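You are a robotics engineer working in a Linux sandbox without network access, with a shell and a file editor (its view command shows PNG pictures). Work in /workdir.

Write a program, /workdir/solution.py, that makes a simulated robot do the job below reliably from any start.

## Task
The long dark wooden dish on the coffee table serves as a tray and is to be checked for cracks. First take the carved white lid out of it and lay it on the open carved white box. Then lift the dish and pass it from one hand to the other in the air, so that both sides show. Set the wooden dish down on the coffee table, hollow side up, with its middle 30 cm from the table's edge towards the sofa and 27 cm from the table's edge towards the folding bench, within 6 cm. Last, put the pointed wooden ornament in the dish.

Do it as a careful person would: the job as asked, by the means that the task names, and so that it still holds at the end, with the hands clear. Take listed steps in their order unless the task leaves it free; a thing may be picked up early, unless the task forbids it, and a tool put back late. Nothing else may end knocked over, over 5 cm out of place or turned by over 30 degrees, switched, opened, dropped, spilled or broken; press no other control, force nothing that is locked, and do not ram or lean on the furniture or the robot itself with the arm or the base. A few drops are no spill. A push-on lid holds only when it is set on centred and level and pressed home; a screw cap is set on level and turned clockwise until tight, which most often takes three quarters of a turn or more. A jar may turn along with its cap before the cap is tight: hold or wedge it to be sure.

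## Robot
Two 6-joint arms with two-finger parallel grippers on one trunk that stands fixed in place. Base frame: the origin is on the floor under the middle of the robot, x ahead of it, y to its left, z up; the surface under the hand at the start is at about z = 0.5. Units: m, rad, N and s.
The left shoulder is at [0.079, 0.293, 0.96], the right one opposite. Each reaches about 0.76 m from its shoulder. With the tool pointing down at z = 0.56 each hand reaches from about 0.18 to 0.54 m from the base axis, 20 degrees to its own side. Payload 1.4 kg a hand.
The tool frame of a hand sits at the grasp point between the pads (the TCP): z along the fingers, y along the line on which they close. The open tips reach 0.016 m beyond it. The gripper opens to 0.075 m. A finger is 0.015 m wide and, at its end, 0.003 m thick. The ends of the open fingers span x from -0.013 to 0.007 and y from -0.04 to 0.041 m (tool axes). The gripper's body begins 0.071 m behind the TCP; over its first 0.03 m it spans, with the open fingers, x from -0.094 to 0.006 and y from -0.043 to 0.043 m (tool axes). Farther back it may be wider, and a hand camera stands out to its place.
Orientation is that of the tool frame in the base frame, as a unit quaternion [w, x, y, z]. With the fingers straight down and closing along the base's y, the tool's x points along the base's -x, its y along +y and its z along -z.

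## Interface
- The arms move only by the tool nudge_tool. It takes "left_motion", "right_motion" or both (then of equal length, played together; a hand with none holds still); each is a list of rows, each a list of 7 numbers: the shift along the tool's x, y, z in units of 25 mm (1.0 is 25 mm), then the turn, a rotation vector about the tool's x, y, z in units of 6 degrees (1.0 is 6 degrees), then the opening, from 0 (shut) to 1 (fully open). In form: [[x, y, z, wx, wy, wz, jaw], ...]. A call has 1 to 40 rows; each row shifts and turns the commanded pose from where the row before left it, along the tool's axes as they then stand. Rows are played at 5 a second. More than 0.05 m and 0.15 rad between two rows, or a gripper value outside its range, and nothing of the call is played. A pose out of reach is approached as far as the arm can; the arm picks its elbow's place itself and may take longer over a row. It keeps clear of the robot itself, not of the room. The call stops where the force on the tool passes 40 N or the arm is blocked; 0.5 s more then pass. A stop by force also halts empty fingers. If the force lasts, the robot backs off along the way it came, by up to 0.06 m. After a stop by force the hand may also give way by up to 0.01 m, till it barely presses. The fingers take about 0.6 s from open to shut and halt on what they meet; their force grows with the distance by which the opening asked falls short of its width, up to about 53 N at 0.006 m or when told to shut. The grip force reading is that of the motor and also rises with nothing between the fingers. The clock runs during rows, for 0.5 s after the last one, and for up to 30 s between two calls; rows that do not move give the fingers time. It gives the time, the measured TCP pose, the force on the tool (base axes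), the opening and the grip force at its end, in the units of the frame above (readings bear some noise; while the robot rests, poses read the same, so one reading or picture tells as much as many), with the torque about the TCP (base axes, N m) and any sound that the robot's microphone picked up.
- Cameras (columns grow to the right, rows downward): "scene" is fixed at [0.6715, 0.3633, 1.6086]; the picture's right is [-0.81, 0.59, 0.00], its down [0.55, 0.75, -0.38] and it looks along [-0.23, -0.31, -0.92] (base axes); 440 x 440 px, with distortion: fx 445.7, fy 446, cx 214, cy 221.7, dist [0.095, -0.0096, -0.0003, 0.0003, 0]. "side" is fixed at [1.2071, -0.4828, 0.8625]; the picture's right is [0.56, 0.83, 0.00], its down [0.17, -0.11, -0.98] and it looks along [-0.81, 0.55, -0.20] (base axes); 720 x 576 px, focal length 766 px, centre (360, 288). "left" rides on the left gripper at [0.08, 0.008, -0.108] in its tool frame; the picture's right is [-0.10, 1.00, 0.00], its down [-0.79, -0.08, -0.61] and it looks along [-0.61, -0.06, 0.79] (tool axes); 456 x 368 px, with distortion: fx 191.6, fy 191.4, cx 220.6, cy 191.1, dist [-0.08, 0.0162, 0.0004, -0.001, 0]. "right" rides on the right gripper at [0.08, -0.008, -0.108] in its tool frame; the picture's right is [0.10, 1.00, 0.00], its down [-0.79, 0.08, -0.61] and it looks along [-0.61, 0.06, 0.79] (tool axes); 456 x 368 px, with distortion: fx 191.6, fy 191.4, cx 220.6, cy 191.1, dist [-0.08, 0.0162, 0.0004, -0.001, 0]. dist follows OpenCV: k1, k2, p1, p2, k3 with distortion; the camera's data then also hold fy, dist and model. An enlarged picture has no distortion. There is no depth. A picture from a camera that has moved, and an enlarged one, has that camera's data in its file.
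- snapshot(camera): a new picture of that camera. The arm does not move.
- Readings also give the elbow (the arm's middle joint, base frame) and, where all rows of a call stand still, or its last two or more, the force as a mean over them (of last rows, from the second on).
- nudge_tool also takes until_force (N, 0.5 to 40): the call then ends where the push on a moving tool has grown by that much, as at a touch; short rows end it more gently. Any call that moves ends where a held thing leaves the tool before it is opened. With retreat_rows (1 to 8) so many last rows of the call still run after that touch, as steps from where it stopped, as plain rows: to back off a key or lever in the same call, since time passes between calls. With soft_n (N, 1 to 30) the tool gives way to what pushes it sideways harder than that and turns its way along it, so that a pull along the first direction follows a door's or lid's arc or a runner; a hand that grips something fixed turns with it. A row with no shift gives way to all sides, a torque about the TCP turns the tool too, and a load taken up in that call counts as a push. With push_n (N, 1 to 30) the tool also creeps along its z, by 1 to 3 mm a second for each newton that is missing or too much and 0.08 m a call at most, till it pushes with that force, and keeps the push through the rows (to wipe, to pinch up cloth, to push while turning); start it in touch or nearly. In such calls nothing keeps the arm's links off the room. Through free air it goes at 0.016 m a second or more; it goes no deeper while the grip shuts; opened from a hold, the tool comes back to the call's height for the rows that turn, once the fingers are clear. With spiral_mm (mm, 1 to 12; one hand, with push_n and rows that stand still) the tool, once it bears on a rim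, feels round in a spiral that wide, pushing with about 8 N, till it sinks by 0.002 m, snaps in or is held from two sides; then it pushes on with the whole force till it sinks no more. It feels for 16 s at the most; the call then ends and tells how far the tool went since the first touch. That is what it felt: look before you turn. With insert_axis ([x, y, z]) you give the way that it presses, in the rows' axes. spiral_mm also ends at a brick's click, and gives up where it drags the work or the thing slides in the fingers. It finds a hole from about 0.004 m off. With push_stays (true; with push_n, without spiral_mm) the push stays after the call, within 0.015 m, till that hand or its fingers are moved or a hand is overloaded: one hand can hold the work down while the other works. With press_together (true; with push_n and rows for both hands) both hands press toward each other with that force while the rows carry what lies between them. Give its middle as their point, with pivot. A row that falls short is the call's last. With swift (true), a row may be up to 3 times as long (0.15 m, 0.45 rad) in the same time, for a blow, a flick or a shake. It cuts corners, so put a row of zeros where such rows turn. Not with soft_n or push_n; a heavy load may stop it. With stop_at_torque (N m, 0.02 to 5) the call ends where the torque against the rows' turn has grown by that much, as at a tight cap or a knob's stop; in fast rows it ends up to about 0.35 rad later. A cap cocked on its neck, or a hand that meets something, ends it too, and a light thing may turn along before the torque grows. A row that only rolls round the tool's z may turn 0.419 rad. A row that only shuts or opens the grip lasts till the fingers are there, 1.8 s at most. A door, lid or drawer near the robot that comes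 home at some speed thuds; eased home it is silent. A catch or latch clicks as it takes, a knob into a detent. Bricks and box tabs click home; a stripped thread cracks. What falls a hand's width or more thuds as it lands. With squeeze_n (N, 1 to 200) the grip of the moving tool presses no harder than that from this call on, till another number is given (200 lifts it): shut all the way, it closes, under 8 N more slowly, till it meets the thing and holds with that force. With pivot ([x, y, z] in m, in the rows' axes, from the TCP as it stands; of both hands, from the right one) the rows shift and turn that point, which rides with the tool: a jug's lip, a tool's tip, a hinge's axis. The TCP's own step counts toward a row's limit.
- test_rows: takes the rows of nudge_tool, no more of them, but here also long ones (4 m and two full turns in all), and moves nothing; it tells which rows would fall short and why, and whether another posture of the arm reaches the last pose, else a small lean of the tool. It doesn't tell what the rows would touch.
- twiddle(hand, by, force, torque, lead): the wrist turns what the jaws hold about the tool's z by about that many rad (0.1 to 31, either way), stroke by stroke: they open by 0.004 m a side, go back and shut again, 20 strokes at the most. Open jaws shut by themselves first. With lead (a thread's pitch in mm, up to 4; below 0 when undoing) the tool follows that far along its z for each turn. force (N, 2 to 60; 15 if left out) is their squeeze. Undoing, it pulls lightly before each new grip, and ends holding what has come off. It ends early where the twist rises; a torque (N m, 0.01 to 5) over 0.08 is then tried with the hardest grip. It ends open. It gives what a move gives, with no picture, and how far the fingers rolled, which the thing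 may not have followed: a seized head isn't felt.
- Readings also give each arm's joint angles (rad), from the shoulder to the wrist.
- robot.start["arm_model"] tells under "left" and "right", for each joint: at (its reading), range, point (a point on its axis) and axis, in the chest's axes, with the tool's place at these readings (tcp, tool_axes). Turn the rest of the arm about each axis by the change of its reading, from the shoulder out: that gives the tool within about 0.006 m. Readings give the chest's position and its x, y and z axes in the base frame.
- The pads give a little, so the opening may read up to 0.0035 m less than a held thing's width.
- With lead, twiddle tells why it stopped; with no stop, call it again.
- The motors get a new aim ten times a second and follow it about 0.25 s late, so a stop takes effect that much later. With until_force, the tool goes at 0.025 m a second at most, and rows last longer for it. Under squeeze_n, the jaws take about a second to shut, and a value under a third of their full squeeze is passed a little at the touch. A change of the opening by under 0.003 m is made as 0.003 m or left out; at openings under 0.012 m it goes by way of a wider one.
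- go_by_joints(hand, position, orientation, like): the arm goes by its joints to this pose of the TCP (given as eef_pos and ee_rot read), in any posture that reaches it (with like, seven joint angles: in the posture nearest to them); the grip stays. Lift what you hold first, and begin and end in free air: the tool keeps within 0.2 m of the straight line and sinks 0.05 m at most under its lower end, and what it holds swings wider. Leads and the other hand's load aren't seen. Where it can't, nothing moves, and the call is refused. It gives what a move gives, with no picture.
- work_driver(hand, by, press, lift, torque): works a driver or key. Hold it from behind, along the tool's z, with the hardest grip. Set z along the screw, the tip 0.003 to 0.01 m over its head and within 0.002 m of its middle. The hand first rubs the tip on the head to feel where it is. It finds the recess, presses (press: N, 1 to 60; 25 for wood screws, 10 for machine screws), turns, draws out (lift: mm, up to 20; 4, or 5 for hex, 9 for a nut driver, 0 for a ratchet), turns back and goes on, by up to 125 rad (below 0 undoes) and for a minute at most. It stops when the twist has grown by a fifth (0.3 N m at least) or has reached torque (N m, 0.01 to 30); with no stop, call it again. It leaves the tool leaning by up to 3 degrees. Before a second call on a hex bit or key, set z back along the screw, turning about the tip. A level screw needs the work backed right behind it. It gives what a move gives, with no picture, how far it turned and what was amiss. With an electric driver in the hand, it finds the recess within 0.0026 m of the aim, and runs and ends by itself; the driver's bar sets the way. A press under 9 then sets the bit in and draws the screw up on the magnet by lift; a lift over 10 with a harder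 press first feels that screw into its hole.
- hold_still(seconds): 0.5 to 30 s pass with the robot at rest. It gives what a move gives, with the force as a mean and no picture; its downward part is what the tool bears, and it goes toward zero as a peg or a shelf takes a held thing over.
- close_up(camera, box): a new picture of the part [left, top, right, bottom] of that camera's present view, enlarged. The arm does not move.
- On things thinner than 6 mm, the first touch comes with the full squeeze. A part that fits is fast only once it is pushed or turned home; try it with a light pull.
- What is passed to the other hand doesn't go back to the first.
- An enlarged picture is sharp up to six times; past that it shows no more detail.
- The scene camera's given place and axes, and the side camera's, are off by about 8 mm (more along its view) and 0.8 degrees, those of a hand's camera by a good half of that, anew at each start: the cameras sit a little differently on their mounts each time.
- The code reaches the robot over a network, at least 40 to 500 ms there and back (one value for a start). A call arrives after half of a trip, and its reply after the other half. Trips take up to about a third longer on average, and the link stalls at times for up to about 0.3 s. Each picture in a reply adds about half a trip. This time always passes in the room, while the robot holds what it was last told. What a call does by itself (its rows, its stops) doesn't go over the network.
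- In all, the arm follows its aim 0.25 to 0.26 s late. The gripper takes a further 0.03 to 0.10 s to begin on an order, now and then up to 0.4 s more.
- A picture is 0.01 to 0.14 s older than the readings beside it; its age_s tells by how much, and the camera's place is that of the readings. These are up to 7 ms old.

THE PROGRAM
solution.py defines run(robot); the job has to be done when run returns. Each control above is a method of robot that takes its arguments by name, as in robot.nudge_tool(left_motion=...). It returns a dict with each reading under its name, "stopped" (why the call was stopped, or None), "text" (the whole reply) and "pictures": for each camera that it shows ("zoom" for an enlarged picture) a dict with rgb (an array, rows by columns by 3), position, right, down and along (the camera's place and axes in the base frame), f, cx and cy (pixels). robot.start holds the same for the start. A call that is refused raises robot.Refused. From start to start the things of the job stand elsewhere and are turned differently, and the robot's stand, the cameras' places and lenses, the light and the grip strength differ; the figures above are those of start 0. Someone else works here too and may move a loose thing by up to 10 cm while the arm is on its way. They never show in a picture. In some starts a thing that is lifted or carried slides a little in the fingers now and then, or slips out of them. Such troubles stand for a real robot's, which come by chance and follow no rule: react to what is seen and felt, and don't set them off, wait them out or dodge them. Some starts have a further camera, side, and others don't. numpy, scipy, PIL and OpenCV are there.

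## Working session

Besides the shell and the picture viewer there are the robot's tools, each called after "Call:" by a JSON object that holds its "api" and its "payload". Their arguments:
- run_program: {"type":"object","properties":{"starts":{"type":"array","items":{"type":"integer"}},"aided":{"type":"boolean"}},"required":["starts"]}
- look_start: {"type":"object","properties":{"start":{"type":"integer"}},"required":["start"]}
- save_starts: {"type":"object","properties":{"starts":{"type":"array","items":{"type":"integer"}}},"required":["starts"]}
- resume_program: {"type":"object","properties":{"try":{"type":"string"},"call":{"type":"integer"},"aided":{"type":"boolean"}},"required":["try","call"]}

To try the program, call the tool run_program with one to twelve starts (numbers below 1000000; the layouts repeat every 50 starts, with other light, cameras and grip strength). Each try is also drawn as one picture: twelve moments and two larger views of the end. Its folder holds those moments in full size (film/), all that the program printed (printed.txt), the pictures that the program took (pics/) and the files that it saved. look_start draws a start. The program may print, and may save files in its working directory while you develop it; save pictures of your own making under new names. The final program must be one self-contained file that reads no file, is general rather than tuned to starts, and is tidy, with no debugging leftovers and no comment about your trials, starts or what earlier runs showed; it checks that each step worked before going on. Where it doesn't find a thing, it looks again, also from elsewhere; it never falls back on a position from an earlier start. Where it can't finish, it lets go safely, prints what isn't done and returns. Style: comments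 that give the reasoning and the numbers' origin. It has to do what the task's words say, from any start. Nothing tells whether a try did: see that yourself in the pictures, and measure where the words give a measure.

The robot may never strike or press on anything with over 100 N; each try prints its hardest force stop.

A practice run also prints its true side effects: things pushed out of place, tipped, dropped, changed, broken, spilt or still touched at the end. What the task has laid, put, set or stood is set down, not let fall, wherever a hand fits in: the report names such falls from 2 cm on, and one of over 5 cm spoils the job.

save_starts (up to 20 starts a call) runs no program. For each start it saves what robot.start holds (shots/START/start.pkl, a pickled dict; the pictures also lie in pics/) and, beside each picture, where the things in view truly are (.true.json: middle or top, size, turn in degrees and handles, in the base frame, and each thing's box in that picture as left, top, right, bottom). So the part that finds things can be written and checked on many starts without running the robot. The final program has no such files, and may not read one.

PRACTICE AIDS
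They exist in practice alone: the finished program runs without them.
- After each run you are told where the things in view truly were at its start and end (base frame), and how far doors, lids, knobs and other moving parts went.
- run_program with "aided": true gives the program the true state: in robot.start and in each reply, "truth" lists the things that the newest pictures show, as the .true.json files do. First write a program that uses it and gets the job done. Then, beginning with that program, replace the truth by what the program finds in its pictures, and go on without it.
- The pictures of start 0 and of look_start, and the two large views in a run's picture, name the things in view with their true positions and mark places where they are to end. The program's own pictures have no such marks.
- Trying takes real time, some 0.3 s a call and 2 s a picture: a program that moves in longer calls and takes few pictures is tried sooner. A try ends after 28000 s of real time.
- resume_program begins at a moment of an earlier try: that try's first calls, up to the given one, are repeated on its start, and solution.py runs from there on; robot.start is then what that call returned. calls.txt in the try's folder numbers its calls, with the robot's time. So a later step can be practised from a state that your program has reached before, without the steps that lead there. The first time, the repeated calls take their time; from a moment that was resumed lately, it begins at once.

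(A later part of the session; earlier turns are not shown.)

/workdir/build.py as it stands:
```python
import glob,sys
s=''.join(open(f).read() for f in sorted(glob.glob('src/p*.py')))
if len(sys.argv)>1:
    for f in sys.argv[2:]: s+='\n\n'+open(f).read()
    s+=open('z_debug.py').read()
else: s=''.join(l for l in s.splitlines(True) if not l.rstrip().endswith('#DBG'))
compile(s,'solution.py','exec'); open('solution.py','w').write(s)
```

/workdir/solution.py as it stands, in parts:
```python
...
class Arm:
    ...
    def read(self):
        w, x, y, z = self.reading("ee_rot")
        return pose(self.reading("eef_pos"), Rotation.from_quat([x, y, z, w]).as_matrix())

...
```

```bash
cd /workdir && python build.py && wc -l solution.py && grep -nE "say\(|show\(|side_view|DBG|RESUME|truth|open\(|imwrite|np\.save|pickle" solution.py | head -30; python -c "import ast;ast.parse(open('solution.py').read());print('ok')"
```

```text
1812 solution.py
ok
```

```bash
cd /workdir && sed -n 1,420p solution.py
```

```text
"""Lay the lid on the box, pass the dish from hand to hand, set it down, put the ornament in it.

The program works in rounds. With both arms parked, the fixed camera finds all things, and the
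first step that this look shows to be open is done. So the next look checks each step, and
whatever has slipped or been moved is taken up again from where it now lies.

Things are found by fitting their known outlines to the edges in a picture. The fixed camera
places them only to 25 mm and the motors tell the hands' attitude only to 6 degrees, while the
open fingers have 3.5 mm to spare beside the lid. So before each grasp and each setting down, a
picture from the hand tells where the hand truly is.
"""

from contextlib import suppress
from functools import lru_cache
from itertools import product

import cv2
import numpy as np
from scipy.ndimage import gaussian_filter1d, map_coordinates
from scipy.spatial import cKDTree
from scipy.spatial.transform import Rotation

# --------------------------------------------------------------------------------------
# Geometry. Poses are 4 x 4 matrices; lengths in m, angles in degrees unless said.
# --------------------------------------------------------------------------------------

X, Y, Z = np.eye(3)
DOWN = np.diag([-1.0, 1.0, -1.0])  # fingers straight down, closing along the base's y


def unit(v):
    v = np.asarray(v, float)
    return v / np.maximum(np.linalg.norm(v, axis=-1, keepdims=True), 1e-12)


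def from_rotvec(v):
    return cv2.Rodrigues(np.asarray(v, float))[0]


def to_rotvec(R):
    return Rotation.from_matrix(R).as_rotvec()


def turn(axis, degrees):
    return from_rotvec(unit(axis) * np.radians(degrees))


def pose(p=(0, 0, 0), R=None):
    T = np.eye(4)
    T[:3, 3] = p
    if R is not None:
        T[:3, :3] = R
    return T


def inv(T):
    return pose(-T[:3, :3].T @ T[:3, 3], T[:3, :3].T)


def apply(T, points):
    return np.asarray(points, float) @ T[:3, :3].T + T[:3, 3]


def shifted(T, by):
    return pose(by) @ T


def raised(T, by):
    return shifted(T, by * Z)


def backed(T, by):
    """A tool pose drawn back along its fingers."""
    return T @ pose((0, 0, -by))


def about(point, R):
    """The motion that turns by R about a point."""
    return pose(point - R @ point, R)


def between(A, B, share):
    """The pose a share of the way from A to B, going straight and turning evenly."""
    swing = to_rotvec(A[:3, :3].T @ B[:3, :3])
    return pose(A[:3, 3] + share * (B[:3, 3] - A[:3, 3]), A[:3, :3] @ from_rotvec(share * swing))


def apart(A, B):
    """Distance and angle between two poses."""
    angle = np.linalg.norm(to_rotvec(A[:3, :3].T @ B[:3, :3]))
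    return np.linalg.norm(A[:3, 3] - B[:3, 3]), np.degrees(angle)


def axes_from(z, y):
    """The rotation with this z axis whose y axis is nearest to the given one."""
    z = unit(z)
    x = unit(np.cross(y, z))
    return np.column_stack([x, np.cross(z, x), z])


def heading(T):
    return np.degrees(np.arctan2(T[1, 0], T[0, 0]))


def lean(T):
    """Angle between a pose's z axis and the vertical."""
    return np.degrees(np.arccos(np.clip(T[2, 2], -1, 1)))


def outside_block(points, half_x, half_y, low, high):
    """How far points are from a block about the z axis; below 0 they are inside."""
    beyond = np.abs(points - (low + high) / 2 * Z) - (half_x, half_y, (high - low) / 2)
    return np.linalg.norm(np.maximum(beyond, 0), axis=1) + np.minimum(beyond.max(axis=1), 0)


def on_table(x, y, z, yaw=0.0):
    return pose((x, y, z), turn(Z, yaw))


# --------------------------------------------------------------------------------------
# Shapes. All dimensions were measured in enlarged pictures from several sides. Each
# shape's frame has its origin in the middle of its foot, z up and x along its length.
# --------------------------------------------------------------------------------------

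def whiteness(rgb):
    """The carved stone is the only thing on the table that gives back much blue."""
    return np.log(rgb[..., 2] + 12)


def greyness(rgb):
    """Grey fingers against brown carpet or wood, however they are lit."""
    return np.log((rgb[..., 2] + 10) / (rgb[..., 0] + 10))


def darkness(rgb):
    """The dish lacks the brown of table, carpet and sofa; a white gleam on it counts half."""
    return -np.log(np.maximum(rgb[..., 0] - 0.5 * rgb[..., 2], 0) + 10)


def hue_and_paleness(rgb):
    """Worked out in linear light, where a white gleam adds to all colours alike and so
    leaves the hue as it is. The table's hue is about 0.07, the ornament's 0.14."""
    red, green, blue = np.moveaxis((cv2.GaussianBlur(rgb, (0, 0), 0.8) / 255) ** 2.2, -1, 0)
    hue = (green - 0.17 * red - 0.83 * blue) / (np.maximum(red - blue, 0) + 0.25 * red + 0.004)
    return np.clip(hue, 0, 0.3), np.minimum(blue / (red + 0.002), 0.6)


def woodiness(rgb):
    """The table top is a redder and deeper brown than the carpet."""
    hue, paleness = hue_and_paleness(rgb)
    return -hue - 0.5 * paleness


def yellowness(rgb):
    """The ornament's wood is yellower than the table and deeper in colour than the carpet."""
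    hue, paleness = hue_and_paleness(rgb)
    coloured = np.clip((0.5 - paleness) / 0.15, 0, 1)  # the hue of a grey is only noise
    return hue * coloured - 0.5 * np.clip(paleness - 0.13, 0, 0.3)


def lightness(rgb):
    return np.log(rgb[..., 1] + 12)


class Shape:
    """A mesh with points along its edges. `feature` is a picture quantity that is higher on
    the thing than around it, typically by `step`. If that is faint, a step of lightness
    counts as well, up or down, by the factor `shading`."""

    def __init__(self, lofts, spacing, feature=None, step=0.0, shading=0.0):
        self.feature, self.step, self.shading, self.spacing = feature, step, shading, spacing
        self.corners, self.faces, self._edges = np.zeros((0, 3)), [], []
        for rings in lofts:
            self._add_loft(np.asarray(rings, float))
        self.middle = (self.corners.min(axis=0) + self.corners.max(axis=0)) / 2
        self.radius = np.linalg.norm(self.corners - self.middle, axis=1).max()
        self._spread_points()

    def _add_loft(self, rings):
        """A closed body through rings with equally many corners."""
        index = len(self.corners) + np.arange(rings[..., 0].size).reshape(rings.shape[:2])
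        self.corners = np.vstack([self.corners, rings.reshape(-1, 3)])
        faces = [index[0, ::-1], index[-1]]
        for a, b in zip(index, index[1:]):
            faces += list(np.column_stack([a, np.roll(a, -1), np.roll(b, -1), b]))
        self.faces += faces
        beside = {}
        for face in faces:
            ring = self.corners[face]
            normal = unit(np.cross(ring, np.roll(ring, -1, axis=0)).sum(axis=0))
            for ends in zip(face, np.roll(face, -1)):
                beside.setdefault(tuple(sorted(ends)), []).append(normal)
        self._edges += [(*self.corners[list(ends)], *normals, np.zeros(3))
                        for ends, normals in beside.items()]

    def marked(self, polygons):
        """Add lines on an upward face that are darker on their left: openings, if anticlockwise."""
        for ring in polygons:
            self._edges += [(a, b, Z, Z, unit(np.cross(Z, b - a)))
                            for a, b in zip(ring, np.roll(ring, -1, axis=0))]
        self._spread_points()
        return self

    def _spread_points(self):
        rows = []
        for a, b, *rest in self._edges:
            n = max(1, round(np.linalg.norm(b - a) / self.spacing))
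            rows += [(a + (b - a) * (k + 0.5) / n, unit(b - a), *rest) for k in range(n)]
        self.points, self.tangents, self.face_a, self.face_b, self.falls = np.swapaxes(rows, 0, 1)


def rectangle(half_x, half_y, z, x=0.0):
    return np.array([(x + a * half_x, b * half_y, z) for a, b in ((1, 1), (-1, 1), (-1, -1), (1, -1))])


def block(half_x, half_y, low, high, x=0.0):
    return [rectangle(half_x, half_y, low, x), rectangle(half_x, half_y, high, x)]


def diamonds(near, widest, far, half, first):
    one = np.array([(near, 0, 0), (widest, -half, 0), (far, 0, 0), (widest, half, 0)])
    return [apply(on_table(0, 0, LID_HIGH, first + 45 * k), one) for k in range(8)]


LID_HALF, LID_HIGH, LID_PLUG = 0.034, 0.007, 0.002  # a plate with a shallow plug under it
LID_IN_DISH = 0.033  # height of the plate's underside over the table
LID = Shape([block(LID_HALF, LID_HALF, 0, LID_HIGH)], 0.004, whiteness, 0.35).marked(
    diamonds(0.0045, 0.013, 0.021, 0.0038, 0) + diamonds(0.0205, 0.026, 0.031, 0.0038, 22.5))

BOX_HALF, BOX_HIGH = 0.0335, 0.025
BOX_FOOT = 0.029  # it stands on a stack of coasters this high
# Its 4 mm rim catches the light, so it is brighter than the walls on either side.
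BOX = Shape([block(BOX_HALF, BOX_HALF, 0, BOX_HIGH)], 0.004, whiteness, 0.3).marked(
    [rectangle(0.0295, 0.0295, BOX_HIGH), rectangle(BOX_HALF, BOX_HALF, BOX_HIGH)[::-1]])

DISH_HALF, DISH_WALL, DISH_HOLLOW = 0.2165, 0.005, 0.012


def dish_half_width(x):
    return 0.062 - 0.035 * np.abs(x / DISH_HALF) ** 2.5


def dish_surface(x, y):
    """Height of the hollow side: the rim rises to both ends, each section is a parabola."""
    rim = 0.0364 + 0.057 * np.abs(x / DISH_HALF) ** 1.77
    return rim - DISH_HOLLOW * (1 - (y / dish_half_width(x)) ** 2)


def dish_section(x):
    y = dish_half_width(x) * np.linspace(-1, 1, 7)
    top = np.column_stack([np.full(7, x), y, dish_surface(x, y)])
    return np.vstack([top, top[::-1] * (1, 0.98, 1) - DISH_WALL * Z])


DISH = Shape([[dish_section(x) for x in np.linspace(-DISH_HALF, DISH_HALF, 25)]]
             + [block(0.006, 0.037, 0, 0.022, x) for x in (-0.05, 0.05)], 0.008, darkness, 0.4)

ORNAMENT_HALF = 0.015  # half its thickness, along y
ORNAMENT_PROFILE = [(-0.036, 0), (0.029, 0), (0.0325, 0.0385), (0.0357, 0.0626), (0.036, 0.0865),
                    (0.0256, 0.1135), (0.012, 0.133), (0.0024, 0.142), (-0.0058, 0.1335),
                    (-0.0086, 0.115), (-0.015, 0.104), (-0.026, 0.0895), (-0.0252, 0.0616),
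                    (-0.0272, 0.0376)]
ORNAMENT = Shape([[[(x, y, z) for x, z in ORNAMENT_PROFILE]
                   for y in (-ORNAMENT_HALF, ORNAMENT_HALF)]], 0.004, yellowness, 0.035, 4.0)
MIRRORED = about(0.006 * X, turn(Z, 180))  # so turned, its belly and point fill the same room


def oval(half_x, half_y, z, n):
    return [(half_x * np.cos(a), half_y * np.sin(a), z) for a in np.arange(n) * 2 * np.pi / n]


CANDLE_RADIUS, CANDLE_HIGH = 0.05, 0.143
CANDLE = Shape([[oval(r, r, z, 20) for r, z in ((0.045, 0.005), (0.047, 0.075), (0.04, 0.14))]],
               0.008, whiteness, 0.4)

TABLE_Z = 0.5
TABLE_HALF = (0.30, 0.47)  # an ellipse, its long axis across the robot's front
TABLE = Shape([[oval(*TABLE_HALF, z, 90) for z in (-0.018, -0.01)]], 0.02, woodiness, 0.05)

JAW = 0.075  # the full opening
# A finger's sections in the tool's frame: z, back and front x, then inner and outer y
# counted from the pad. It is a triangular plate with a rib on its outside.
FINGER = np.array([
    (0.016, -0.0012, 0.006, 0.0, 0.0025),
    (0.010, -0.0083, 0.006, 0.0, 0.0033),
    (0.000, -0.0166, 0.006, 0.0, 0.0053),
    (-0.012, -0.0262, 0.006, 0.0005, 0.0074),
    (-0.030, -0.0413, 0.006, 0.0012, 0.0155),
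    (-0.050, -0.058, 0.006, 0.002, 0.025)])


def finger_lofts(gap, sections=FINGER):
    return [[[(x, side * (gap / 2 + y), z) for x, y in
              ((back, inner), (front, inner), (front, outer), (back, inner + 0.001))]
             for z, back, front, inner, outer in sections] for side in (-1, 1)]


def gripper_shape(gap):
    """All of a hand that its own camera sees."""
    return Shape(finger_lofts(gap) + [block(0.052, gap / 2 + 0.032, -0.1, -0.048, -0.044)], 1.0)


@lru_cache(maxsize=None)
def hand_points(gap):
    """Points over a hand: fingers, their bases, the body, its barrel, and the camera."""
    barrel = [np.add(oval(0.03, 0.03, z, 8), (-0.044, 0, 0)) for z in (-0.195, -0.08)]
    shape = Shape(finger_lofts(gap) + [block(0.05, gap / 2 + 0.032, -0.06, -0.046, -0.041),
                                       block(0.05, 0.043, -0.101, -0.06, -0.044), barrel,
                                       block(0.012, 0.021, -0.128, -0.105, 0.084)], 0.03)
    return np.vstack([shape.corners, shape.points])


# --------------------------------------------------------------------------------------
# Vision: the known shapes are matched to the edges in a picture.
# --------------------------------------------------------------------------------------

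class View:
    """A picture without distortion, with its camera's pose."""

    def __init__(self, rgb, camera, K, valid=None):
        self.rgb, self.camera, self.K = rgb, camera, K
        self.valid = np.ones(rgb.shape[:2], np.uint8) if valid is None else valid
        self.eye = camera[:3, 3]
        self._features = {}

    @staticmethod
    def of(picture):
        axes = np.column_stack([picture["right"], picture["down"], picture["along"]])
        camera = pose(picture["position"], Rotation.from_matrix(axes).as_matrix())
        K = np.array([[picture["f"], 0, picture["cx"]],
                      [0, picture.get("fy", picture["f"]), picture["cy"]], [0, 0, 1]])
        rgb, valid = np.asarray(picture["rgb"], np.uint8), None
        if picture.get("dist") is not None:
            dist = np.asarray(picture["dist"], float)
            valid = cv2.undistort(np.full(rgb.shape[:2], 255, np.uint8), K, dist) // 255
            rgb = cv2.undistort(rgb, K, dist)
        return View(rgb.astype(np.float32), camera, K, valid)

    def placed(self, camera):
        return View(self.rgb, camera, self.K, self.valid)

    def depth(self, points):
        return (np.asarray(points) - self.eye) @ self.camera[:3, 2]

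    def project(self, points):
        v = (np.asarray(points) - self.eye) @ self.camera[:3, :3] @ self.K.T
        return v[..., :2] / np.maximum(v[..., 2:], 1e-3)

    def ray(self, uv):
        return unit(self.camera[:3, :3] @ np.linalg.solve(self.K, [uv[0], uv[1], 1.0]))

    def at_height(self, uv, z):
        ray = self.ray(uv)
        return self.eye + ray * (z - self.eye[2]) / ray[2]

    def feature(self, kind):
        if kind not in self._features:
            self._features[kind] = kind(self.rgb).astype(np.float32)
        return self._features[kind]

    def cover(self, shape, T):
        """The pixels that a shape at pose T covers."""
        mask = np.zeros(self.valid.shape, np.uint8)
        corners = apply(T, shape.corners)
        ahead = self.depth(corners) > 0.01
        uv = np.round(np.clip(self.project(corners), -4000, 4000) * 16).astype(np.int32)
        for face in shape.faces:
            if ahead[face].all():
                cv2.fillPoly(mask, [uv[face]], 1, shift=4)
        return mask

    def hide(self, shape, T, margin=3):
        """Leave out what lies behind a shape, and a margin of so many pixels."""
        grown = cv2.dilate(self.cover(shape, T), np.ones((2 * margin + 1,) * 2, np.uint8))
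        self.valid = self.valid * (1 - grown)

    def aimed(self, point, half, pixel, axes=None):
        """The same view through a camera turned to these axes, `pixel` metres a pixel at
        `point`. Looking straight down, a level thing looks alike wherever it stands."""
        if axes is None:
            axes = axes_from(point - self.eye, self.camera[:3, 1])
        v = (point - self.eye) @ axes
        f, n = v[2] / pixel, int(half / pixel)
        K = np.array([[f, 0, n - f * v[0] / v[2]], [0, f, n - f * v[1] / v[2]], [0, 0, 1]])
        H = self.K @ self.camera[:3, :3].T @ axes @ np.linalg.inv(K)
        shrink = pixel * self.K[0, 0] / max(self.depth(point), 0.05)
        rgb = cv2.GaussianBlur(self.rgb, (0, 0), 0.4 * shrink) if shrink > 1.3 else self.rgb
        size, flags = (2 * n + 1,) * 2, cv2.INTER_LINEAR | cv2.WARP_INVERSE_MAP
        valid = cv2.warpPerspective(self.valid * 255, H, size, flags=flags) // 255
        rows, cols = np.indices(size)
        valid *= H[2, 0] * cols + H[2, 1] * rows + H[2, 2] > 0
        rgb = cv2.warpPerspective(rgb, H, size, flags=flags, borderMode=cv2.BORDER_REPLICATE)
        return View(rgb, pose(self.eye, axes), K, valid)


def frame_on(view, point, half):
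    """The box of pixels, shaped like the picture, that shows `half` m round a point."""
    size = np.array(view.valid.shape[::-1])
    share = np.clip(2 * half * view.K[0, 0] / max(view.depth(point), 0.05) / size.min(), 1 / 6, 1)
    corner = np.clip(view.project(point) - share * size / 2, 0, size * (1 - share))
    return [int(v) for v in (*corner, *(corner + share * size))]


def sample(image, uv):
    return map_coordinates(image, [uv[..., 1], uv[..., 0]], order=0, cval=0)


def outline(view, shape, T):
    """The shape's edge points that show in a view: their places in the shape's frame,
    their pixels, and the picture's direction in which the shape's feature falls."""
    to_eye = unit(apply(inv(T), view.eye) - shape.points)
    a, b = np.sum(to_eye * shape.face_a, axis=1), np.sum(to_eye * shape.face_b, axis=1)
    marked = shape.falls.any(axis=1)
    # The contour runs where a face turned to the eye meets one turned away.
    chosen = np.where(marked, a > 0.1, a * b < 0)
    own, marked = shape.points[chosen], marked[chosen]
    points = apply(T, own)
    uv = view.project(points)
    along = unit(view.project(apply(T, own + 1e-4 * shape.tangents[chosen])) - uv)
    normal = np.column_stack([-along[:, 1], along[:, 0]])
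```

```bash
cd /workdir && sed -n 420,860p solution.py
```

```text
    normal = np.column_stack([-along[:, 1], along[:, 0]])
    mask = view.cover(shape, T).astype(float)
    side = sample(mask, uv - 1.8 * normal) - sample(mask, uv + 1.8 * normal)
    falls = view.project(apply(T, own + 1e-4 * shape.falls[chosen])) - uv
    side = np.where(marked, np.sign(np.sum(falls * normal, axis=1)), side)
    keep = (side != 0) & (view.depth(points) > 0.03)
    keep &= (sample(view.valid, uv + 2 * normal) > 0) & (sample(view.valid, uv - 2 * normal) > 0)
    return own[keep], uv[keep], (normal * side[:, None])[keep]


def find_steps(view, shape, uv, normal, span):
    """Along each normal, the offset (px) of the best step, and its height; 1 is the usual."""
    offsets = np.arange(-span - 2, span + 2.1, 0.5)
    along = np.column_stack([normal[:, 1], -normal[:, 0]])
    lines = uv[:, None] + offsets[None, :, None] * normal[:, None]

    def drop(kind):
        profile = np.mean([map_coordinates(view.feature(kind), (lines + a * along[:, None]).T[::-1],
                                           order=1, mode="nearest").T for a in (-2, -1, 0, 1, 2)], axis=0)
        # 6 turns the slope of a step blurred over about 3 px back into the step's height.
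        return -6 * gaussian_filter1d(profile, 1.6, axis=1, order=1) * sample(view.valid, lines)

    slope = drop(shape.feature) / shape.step
    if shape.shading:
        slope = np.hypot(np.maximum(slope, 0), shape.shading * drop(lightness))
    liked = np.sqrt(np.maximum(slope, 0)) * np.exp(-0.5 * (offsets / (1.2 * span)) ** 2)
    liked[:, 1:-1] *= (slope[:, 1:-1] >= slope[:, :-2]) & (slope[:, 1:-1] >= slope[:, 2:])
    best = np.argmax(liked[:, 2:-2], axis=1) + 2
    rows = np.arange(len(uv))
    before, peak, after = slope[rows, best - 1], slope[rows, best], slope[rows, best + 1]
    fraction = np.clip(0.5 * (before - after) / np.minimum(before - 2 * peak + after, -1e-9), -1, 1)
    return offsets[best] + 0.5 * fraction, peak * (liked[rows, best] > 0)


class Fit:
    """A fitted pose, the share of the visible edge points that met an edge, and a merit
    that is less by 0.05 for a pose three times as far off its prior as is usual."""

    def __init__(self, T, share=0.0, strain=0.0):
        self.T, self.share, self.merit = T, share, share - 0.005 * strain


def fit(view, shape, T, spread, pivot=None, spans=(6, 4, 2.5, 2), prior=None):
    """Refine pose T, seeking edges within ever fewer px. `spread` is how far it may be off the
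    prior pose (m along, then degrees about, the base axes through the pivot); that holds what
    the picture leaves open."""
    prior = T if prior is None else prior
    pivot = prior[:3, 3] if pivot is None else pivot
    stiffness = 1 / np.r_[spread[:3], np.radians(spread[3:])] ** 2
    share = strayed = 0
    for span in spans:
        points, uv, normal = outline(view, shape, T)
        if len(points) < 8:
            return Fit(T)
        offset, height = find_steps(view, shape, uv, normal, span)
        target, clearness = uv + offset[:, None] * normal, np.clip(height - 0.3, 0, 1)
        for _ in range(4):
            world = apply(T, points)
            uv = view.project(world)
            moves = [X, Y, Z] + [np.cross(axis, world - pivot) for axis in (X, Y, Z)]
            J = np.column_stack([np.sum((view.project(world + 1e-5 * move) - uv) * normal, axis=1) / 1e-5
                                 for move in moves])
            error = np.sum((target - uv) * normal, axis=1)
            share = np.mean(clearness * np.exp(-0.5 * (error / 1.3) ** 2))
            # Neighbouring points err alike, so all of them count as 60 readings of 1 px at most.
            weight = clearness / (1 + (error / (0.35 * span)) ** 2) * min(1, 60 / len(points))
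            motion = T @ inv(prior)
            strayed = np.r_[apply(motion, pivot) - pivot, to_rotvec(motion[:3, :3])]
            step = np.linalg.solve(J.T @ (J * weight[:, None]) + np.diag(stiffness),
                                   J.T @ (error * weight) - stiffness * strayed)
            T = shifted(about(pivot, from_rotvec(step[3:])) @ T, step[:3])
    return Fit(T, share, stiffness @ strayed ** 2)


def peaks(score, count, radius):
    """The highest places (value, column, row) of a map, at least `radius` px apart."""
    score, found = score.copy(), []
    for _ in range(count):
        _, value, _, place = cv2.minMaxLoc(score)
        found.append((value, *place))
        cv2.circle(score, place, radius, -9.0, -1)
    return found


def falling(image):
    """The way in which an image falls. Only the direction counts, once a step is about 1 high."""
    image = cv2.GaussianBlur(image, (0, 0), 1.1)
    fall = -np.dstack([cv2.Sobel(image, cv2.CV_32F, 1, 0), cv2.Sobel(image, cv2.CV_32F, 0, 1)]) / 8
    return fall / (np.linalg.norm(fall, axis=2, keepdims=True) + 1 / 3)


def doubled(v):
    """Vectors with their angles doubled, which makes opposite ones alike."""
    x, y = v[..., 0], v[..., 1]
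    return np.stack([x * x - y * y, 2 * x * y], axis=-1) / (np.hypot(x, y)[..., None] + 1e-6)


def sweep(view, shape, poses, reach, spaced=0.005, level=True):
    """Slide each pose's outline over the view by up to `reach` px. Returns scores and poses
    of matches `spaced` m apart: moved level to the match, or else across the view."""
    fall = falling(view.feature(shape.feature) / shape.step)
    if shape.shading:
        fall = np.dstack([fall, doubled(falling(view.feature(lightness) * shape.shading))])
    valid = cv2.erode(view.valid, np.ones((3, 3), np.uint8)).astype(np.float32)
    fall, valid = (cv2.copyMakeBorder(a, *(reach,) * 4, cv2.BORDER_CONSTANT)
                   for a in (fall * valid[..., None], valid))
    whole = View(view.rgb, view.camera, view.K)
    found = []
    for T in poses:
        _, uv, normal = outline(whole, shape, T)
        if len(uv) < 8:
            continue
        uv = np.round(uv).astype(int)
        (left, top), (right, bottom) = uv.min(axis=0), uv.max(axis=0)
        template = np.zeros((bottom - top + 1, right - left + 1, fall.shape[2]), np.float32)
        ways = np.hstack([normal, doubled(normal)]) if shape.shading else normal
        np.add.at(template, (uv[:, 1] - top, uv[:, 0] - left), ways / len(uv))
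        window = np.s_[top:bottom + 2 * reach + 1, left:right + 2 * reach + 1]
        score = cv2.matchTemplate(fall[window], template, cv2.TM_CCORR)
        # A match that is partly hidden is judged by the part that shows, down to a half.
        shown = cv2.matchTemplate(valid[window], np.linalg.norm(template[..., :2], axis=2), cv2.TM_CCORR)
        middle = apply(T, shape.middle)
        radius = int(spaced * view.K[0, 0] / view.depth(middle)) + 1
        for value, col, row in peaks(score / np.maximum(shown, 0.5), 3, radius):
            there = view.project(middle) + (col - reach, row - reach)
            if level:
                place = view.at_height(there, middle[2])
            else:
                place = view.eye + view.ray(there) * np.linalg.norm(middle - view.eye)
            found.append((value, shifted(T, place - middle)))
    return found


def distinct(matches, keep, spaced=(0.005, 8)):
    """The poses of the best few matches that differ by so many m or degrees."""
    best = []
    for _, T in sorted(matches, key=lambda match: -match[0]):
        if len(best) < keep and all(np.any(np.greater(apart(T, other), spaced)) for other in best):
            best.append(T)
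    return best


def best_fit(view, shape, poses, spread, **options):
    fits = [fit(view, shape, T, spread, **options) for T in poses]
    return max(fits, key=lambda f: f.merit, default=Fit(np.eye(4)))


def spun(T, step, full):
    """T turned about the vertical in steps, up to the angle at which the shape repeats."""
    return [about(T[:3, 3], turn(Z, a)) @ T for a in np.arange(0, full, step)]


def tilts(angle):
    """No turn, and turns by an angle towards six sides."""
    return [np.eye(3)] + [turn(turn(Z, side) @ X, angle) for side in range(0, 360, 60)]


def within_table(table, points, margin=0.0):
    own = apply(inv(table), points)
    return np.hypot(own[..., 0] / (TABLE_HALF[0] + margin), own[..., 1] / (TABLE_HALF[1] + margin)) < 1


# How far a thing that stands on the table may be off its guess in the fixed camera's
# view: anywhere along the table, but level to the camera's own error of 0.8 degrees.
STANDING = (0.03, 0.03, 0.004, 0.8, 0.8, 20)


def find_table(view):
    guess = on_table(0.45, 0.1, TABLE_Z)  # only the middle of a search 0.4 m each way
    plan = view.aimed(guess[:3, 3], 0.9, 0.008, DOWN)
    poses = distinct(sweep(plan, TABLE, [guess @ pose(R=turn(Z, a)) for a in range(-24, 25, 4)], 50), 3)
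    return best_fit(view, TABLE, poses, (0.05, 0.05, 0.012, 0.5, 0.5, 10), spans=(8, 5, 3, 2))


def candidates(view, table, shape, T, step, full, pixel, keep=3):
    """Likely places on the table for a shape that lies like T, turned any way. A tall thing
    looks different from place to place, so the top is searched in six tiles."""
    matches, reach = [], 0.18
    for x, y in product((-0.15, 0.15), (-0.31, 0, 0.31)):
        there = shifted(T, np.r_[apply(table, (x, y, 0))[:2] - T[:2, 3], 0])
        if view.depth(there[:3, 3]) > 0.1 and view.eye[2] > there[2, 3] + 0.15:
            plan = view.aimed(apply(there, shape.middle), reach + 1.5 * shape.radius, pixel, DOWN)
            matches += sweep(plan, shape, spun(there, step, full), int(reach / pixel), 0.05)
    matches = [match for match in matches if within_table(table, match[1][:3, 3], 0.02)]
    return distinct(matches, keep, (0.05, 360))


def seen_on(view, shape, T, kind):
    """A feature's values in all pixels that a shape covers."""
    return view.feature(kind)[view.cover(shape, T) * view.valid > 0]


def yellow_spots(view, table, usual, keep=4):
    """Places over the table that are yellower than usual, the clearest first."""
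    middle, pixel = table[:3, 3] + 0.06 * Z, 0.004
    plan = view.aimed(middle, TABLE_HALF[1] + 0.05, pixel, DOWN)
    excess = np.clip(plan.feature(yellowness) - usual, 0, 0.08) * plan.cover(TABLE, table) * plan.valid
    score = cv2.GaussianBlur(excess, (0, 0), 2.5) - cv2.GaussianBlur(excess, (0, 0), 12)
    return [plan.at_height((col, row), middle[2]) for _, col, row in peaks(score, keep, 18)]


def settle_on(view, shape, poses, reach, pixel, spread, keep=4, level=True, **options):
    """Sweep these poses by `reach` m in a coarse view, then fit the best ones."""
    middle = apply(poses[0], shape.middle)
    coarse = view.aimed(middle, shape.radius * 1.3 + reach, pixel)
    spaced = max(0.005, min(reach / 3, shape.radius / 15))  # a long outline matches all along its length
    poses = distinct(sweep(coarse, shape, poses, int(reach / pixel), spaced, level), keep, (spaced, 8))
    poses += [options["prior"]] if "prior" in options else []
    return best_fit(view, shape, poses, spread, **options)


# --------------------------------------------------------------------------------------
# The arms: joint angles for a pose, and the room that a hand takes.
# --------------------------------------------------------------------------------------

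# What the arms refuse to enter, as test_rows tells it: the trunk and the beam across it
# (half depth, half width, lowest and highest z), and a ball round each arm's shoulder.
BODY, SHOULDER_RADIUS = ((0.172, 0.2, 0.0, 0.88), (0.172, 0.43, 0.79, 0.88)), 0.08
# Balls (x, y, z, radius) round the last bend and the wrist motor, then, in the tool's frame,
# round the camera, the barrel's end and the hand's body.
BULK = np.array([(0, 0, 0, 0.045), (0, 0, 0, 0.04), (0.084, 0, -0.117, 0.025),
                 (-0.044, 0, -0.19, 0.035), (-0.044, 0, -0.07, 0.07)])


class Linkage:
    """An arm turns about the vertical, bends three times in that plane, then swings and
    rolls the hand. That has a closed solution; the lengths come from the robot's model."""

    def __init__(self, model, chest):
        self.used = [k for k, (low, high) in enumerate(model["range"]) if high > low]
        at, self.limits, points, axes = (np.array(model[key], float)[self.used]
                                         for key in ("at", "range", "point", "axis"))
        self.at, self.points, self.axes = at, points + chest, unit(axes)
        self.tool = pose(np.add(model["tcp"], chest),
                         Rotation.from_matrix(np.transpose(model["tool_axes"])).as_matrix())
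        self.base, shoulder, elbow, knuckle, swing, roll = self.points
        wrist = roll + self.axes[5] * ((swing - roll) @ self.axes[5])
        self.wrist = apply(inv(self.tool), wrist)
        self.shoulder = np.linalg.norm((shoulder - self.base)[:2]), shoulder[2]
        self.lengths = np.linalg.norm(np.diff([shoulder, elbow, knuckle, wrist], axis=0), axis=1)
        across = np.cross(Z, unit((wrist - self.base) * (1, 1, 0)))
        z = self.tool[:3, 2]
        self.signs = np.sign(np.sum(self.axes * [Z, across, across, across, np.cross(z, across), z], axis=1))
        self.zero = 0.0
        self.zero = at - self.solve(self.tool)[0]

    def solve(self, T):
        """Joint angles (rad), the places of elbow, last bend and wrist motor, and how
        much further (m) the arm could stretch; below 0 the pose is out of reach."""
        upper, fore, link = self.lengths
        x, y, z = T[:3, :3].T
        wrist = apply(T, self.wrist)
        azimuth = np.arctan2(wrist[1] - self.base[1], wrist[0] - self.base[0])
        out = np.array([np.cos(azimuth), np.sin(azimuth), 0])
        across = np.array([-out[1], out[0], 0])
        pitch = np.arctan2(z @ out, z[2]) % (2 * np.pi)
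        knuckle = wrist - link * (np.sin(pitch) * out + np.cos(pitch) * Z)
        shoulder = np.r_[(self.base + self.shoulder[0] * out)[:2], self.shoulder[1]]
        span = knuckle - shoulder
        reach = np.linalg.norm(span)
        bend = np.arccos(np.clip((reach ** 2 - upper ** 2 - fore ** 2) / (2 * upper * fore), -1, 1))
        lift = (np.arctan2(span @ out, span[2]) % (2 * np.pi)
                - np.arctan2(fore * np.sin(bend), upper + fore * np.cos(bend)))
        elbow = shoulder + upper * (np.sin(lift) * out + np.cos(lift) * Z)
        swing_axis = np.sin(pitch) * Z - np.cos(pitch) * out
        angles = np.array([azimuth, lift, bend, pitch - lift - bend, np.arcsin(np.clip(z @ across, -1, 1)),
                           np.arctan2(swing_axis @ y, -swing_axis @ x)])
        places = np.array([elbow, knuckle, wrist + 0.045 * swing_axis])
        return self.zero + self.signs * angles, places, upper + fore - reach

    def forward(self, angles):
        T = np.eye(4)
        for point, axis, angle in zip(self.points, self.axes, angles - self.at):
            T = T @ about(point, from_rotvec(axis * angle))
        return T @ self.tool

    def ease(self, T):
        """How far a pose is from the arm's limits and the trunk, in rad; 0.1 m count as 1 rad.
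        In the last 12 mm of its stretch the arm jerks and its force reading runs wild."""
        angles, places, spare = self.solve(T)
        balls = np.vstack([places[1:], apply(T, BULK[2:, :3])])
        room = np.min([np.linalg.norm(balls - self.points[1], axis=1) - SHOULDER_RADIUS,
                       *(outside_block(balls, *part) for part in BODY)] - BULK[:, 3])
        low, high = self.limits.T
        return min(*(angles - low), *(high - angles), 10 * min(spare - 0.012, room))


class Setback(Exception):
    """A step did not work out. The hands let go safely and the table is looked at anew."""


class Link:
    """The robot, with its newest readings."""

    def __init__(self, robot):
        self.robot, self.readings = robot, robot.start

    def call(self, control, **arguments):
        try:
            return getattr(self.robot, control)(**arguments)
        except self.robot.Refused as refusal:
            raise Setback(f"{control} was refused: {refusal}") from refusal

    def nudge(self, hand, rows):
        """Play rows; returns why they were cut short, if they were."""
        self.readings = self.call("nudge_tool", **{f"{hand}_motion": rows})
        # A row that falls short is no stop, but any rows after it are not played.
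        short = len(rows) > 1 and "out of reach" in self.readings["text"]
        return self.readings["stopped"] or (short and "out of reach")

    def picture(self, camera, box=None):
        if box is None:
            return View.of(self.call("snapshot", camera=camera)["pictures"][camera])
        return View.of(self.call("close_up", camera=camera, box=box)["pictures"]["zoom"])


# A joint comes to rest this far (rad) short of its aim, whichever way it last went:
# half the dead band seen in the joint readings when a move is reversed.
FRICTION = np.array([4, 15, 10, 8, 7, 6]) / 1000
BRISK, STEADY, GENTLE = 0.03, 0.018, 0.005  # mean step of a row, m; 1 m goes with 3 rad


class Arm:
    """One arm. `read` is the tool's pose by the motors, `pose` the best belief of where it
    truly is among the things on the table."""

    def __init__(self, link, name):
        self.link, self.name = link, name
        start = link.robot.start
        self.linkage = Linkage(start["arm_model"][name], np.array(start["chest position"]))
        self.aim, self.opening = self.read, 1.0
        self.offset, self.skew = np.zeros(3), np.eye(3)
        self.load = None
        self.lens = View.of(start["pictures"][name])
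        self.mount = inv(self.read) @ self.lens.camera

    def reading(self, key):
        return self.link.readings[f"{self.name}_{key}"]

    @property
    def read(self):
        w, x, y, z = self.reading("ee_rot")
        return pose(self.reading("eef_pos"), Rotation.from_quat([x, y, z, w]).as_matrix())

    @property
    def pose(self):
        return shifted(self.read @ pose(R=self.skew), self.offset)

    @property
    def gap(self):
        return self.reading("finger_gap")

    def as_read(self, T):
        return shifted(T @ pose(R=self.skew.T), -self.offset)

    def is_at(self, T):
        """Take note that the tool is truly at T."""
        read = self.read
        self.offset, self.skew = T[:3, 3] - read[:3, 3], read[:3, :3].T @ T[:3, :3]

    def forget(self, offset):
        """Start afresh from an offset: the arm's own error changes with its posture."""
        self.offset, self.skew = offset, np.eye(3)

    def angles(self, T):
        return self.linkage.solve(self.as_read(T))[0]

    def ease(self, T):
        return self.linkage.ease(self.as_read(T))

    def way(self, A, B, shares, straight):
        """Poses from A to B, in a straight line or with all joints turning evenly."""
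        if straight:
            return [between(A, B, share) for share in shares]
        a, b = self.angles(A), self.angles(B)
        return [shifted(self.linkage.forward(a + share * (b - a)) @ pose(R=self.skew), self.offset)
                for share in shares]

    def move(self, goal, step=STEADY, straight=True, boldness=1.0):
        """Go to a pose, easing in and out, with each joint's aim leading by its friction.
        Any trailing beyond the friction comes from a load, and the aim keeps that too."""
        distance, angle = apart(self.pose, goal)
        count = int(np.ceil(max(distance, np.radians(angle) / 3) / step)) + 1
        shares = np.linspace(0, 1, count + 1)[1:]
        rest = self.angles(self.pose)
        lead = np.clip(self.linkage.solve(self.aim)[0] - rest, -FRICTION, FRICTION)
        aims = [self.linkage.forward(rest + lead)]
        for T in self.way(self.pose, goal, shares ** 2 * (3 - 2 * shares), straight):
            ahead = self.angles(T) - rest
            way = np.sign(ahead) * (np.abs(ahead) > FRICTION / 6)  # less is within its scatter
            lead = np.where(way, way * np.maximum(way * lead, boldness * FRICTION), lead)
            rest = rest + ahead * np.abs(way)
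            aims.append(self.linkage.forward(rest + lead))
        self._play(aims)

    def _play(self, aims):
        rows = []
        for A, B in zip(aims, aims[1:]):
            distance, angle = apart(A, B)
            parts = int(max(distance / 0.048, angle / 8.3)) + 1  # a row: 0.05 m, 8.6 degrees
            for k in range(parts):
                change = inv(between(A, B, k / parts)) @ between(A, B, (k + 1) / parts)
                rows.append([*(change[:3, 3] / 0.025).tolist(),
                             *(np.degrees(to_rotvec(change[:3, :3])) / 6).tolist(), self.opening])
        for first in range(0, len(rows), 40):
            stopped = self.link.nudge(self.name, rows[first:first + 40])
            if stopped:
                self.aim = self.read
                raise Setback(f"the {self.name} arm was stopped: {stopped}")
        self.aim = aims[-1]

    def settle(self, goal):
        """Go to a pose nearby. The joints stick and slip, so a move lands within about
        2 mm, 1 mm across the fingers; one that lands worse is corrected."""
        self.move(goal, GENTLE, boldness=0.9)
        for _ in range(5):
            miss = np.abs(apply(inv(goal), self.pose[:3, 3]))
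            if np.all(miss < (0.002, 0.0012, 0.002)):
                break
            if miss.max() > 0.009:
                raise Setback(f"something holds the {self.name} hand back")
            self.move(goal, GENTLE, boldness=0.6)

    def relieve(self, shift):
        """Take back the way by which the aim has been pushed into a support."""
        aim = self.aim
        self._play([aim, shifted(aim, shift)])
        self.aim = aim

    def grip(self, gap):
        self.opening = float(np.clip(gap / JAW, 0, 1))
        self._play([self.aim, self.aim])

    def body(self, T, gap):
        """Points on the hand and arm with the tool at T, and the radius around each."""
        elbow, knuckle, motor = self.linkage.solve(self.as_read(T))[1] + self.offset
        links = np.vstack([np.linspace(elbow, knuckle, 6), motor])
        hand = apply(T, hand_points(round(gap, 3)))
        return np.vstack([hand, links]), np.r_[np.zeros(len(hand)), np.full(6, 0.045), 0.04]

    def look(self, point=None, half=0.0):
```

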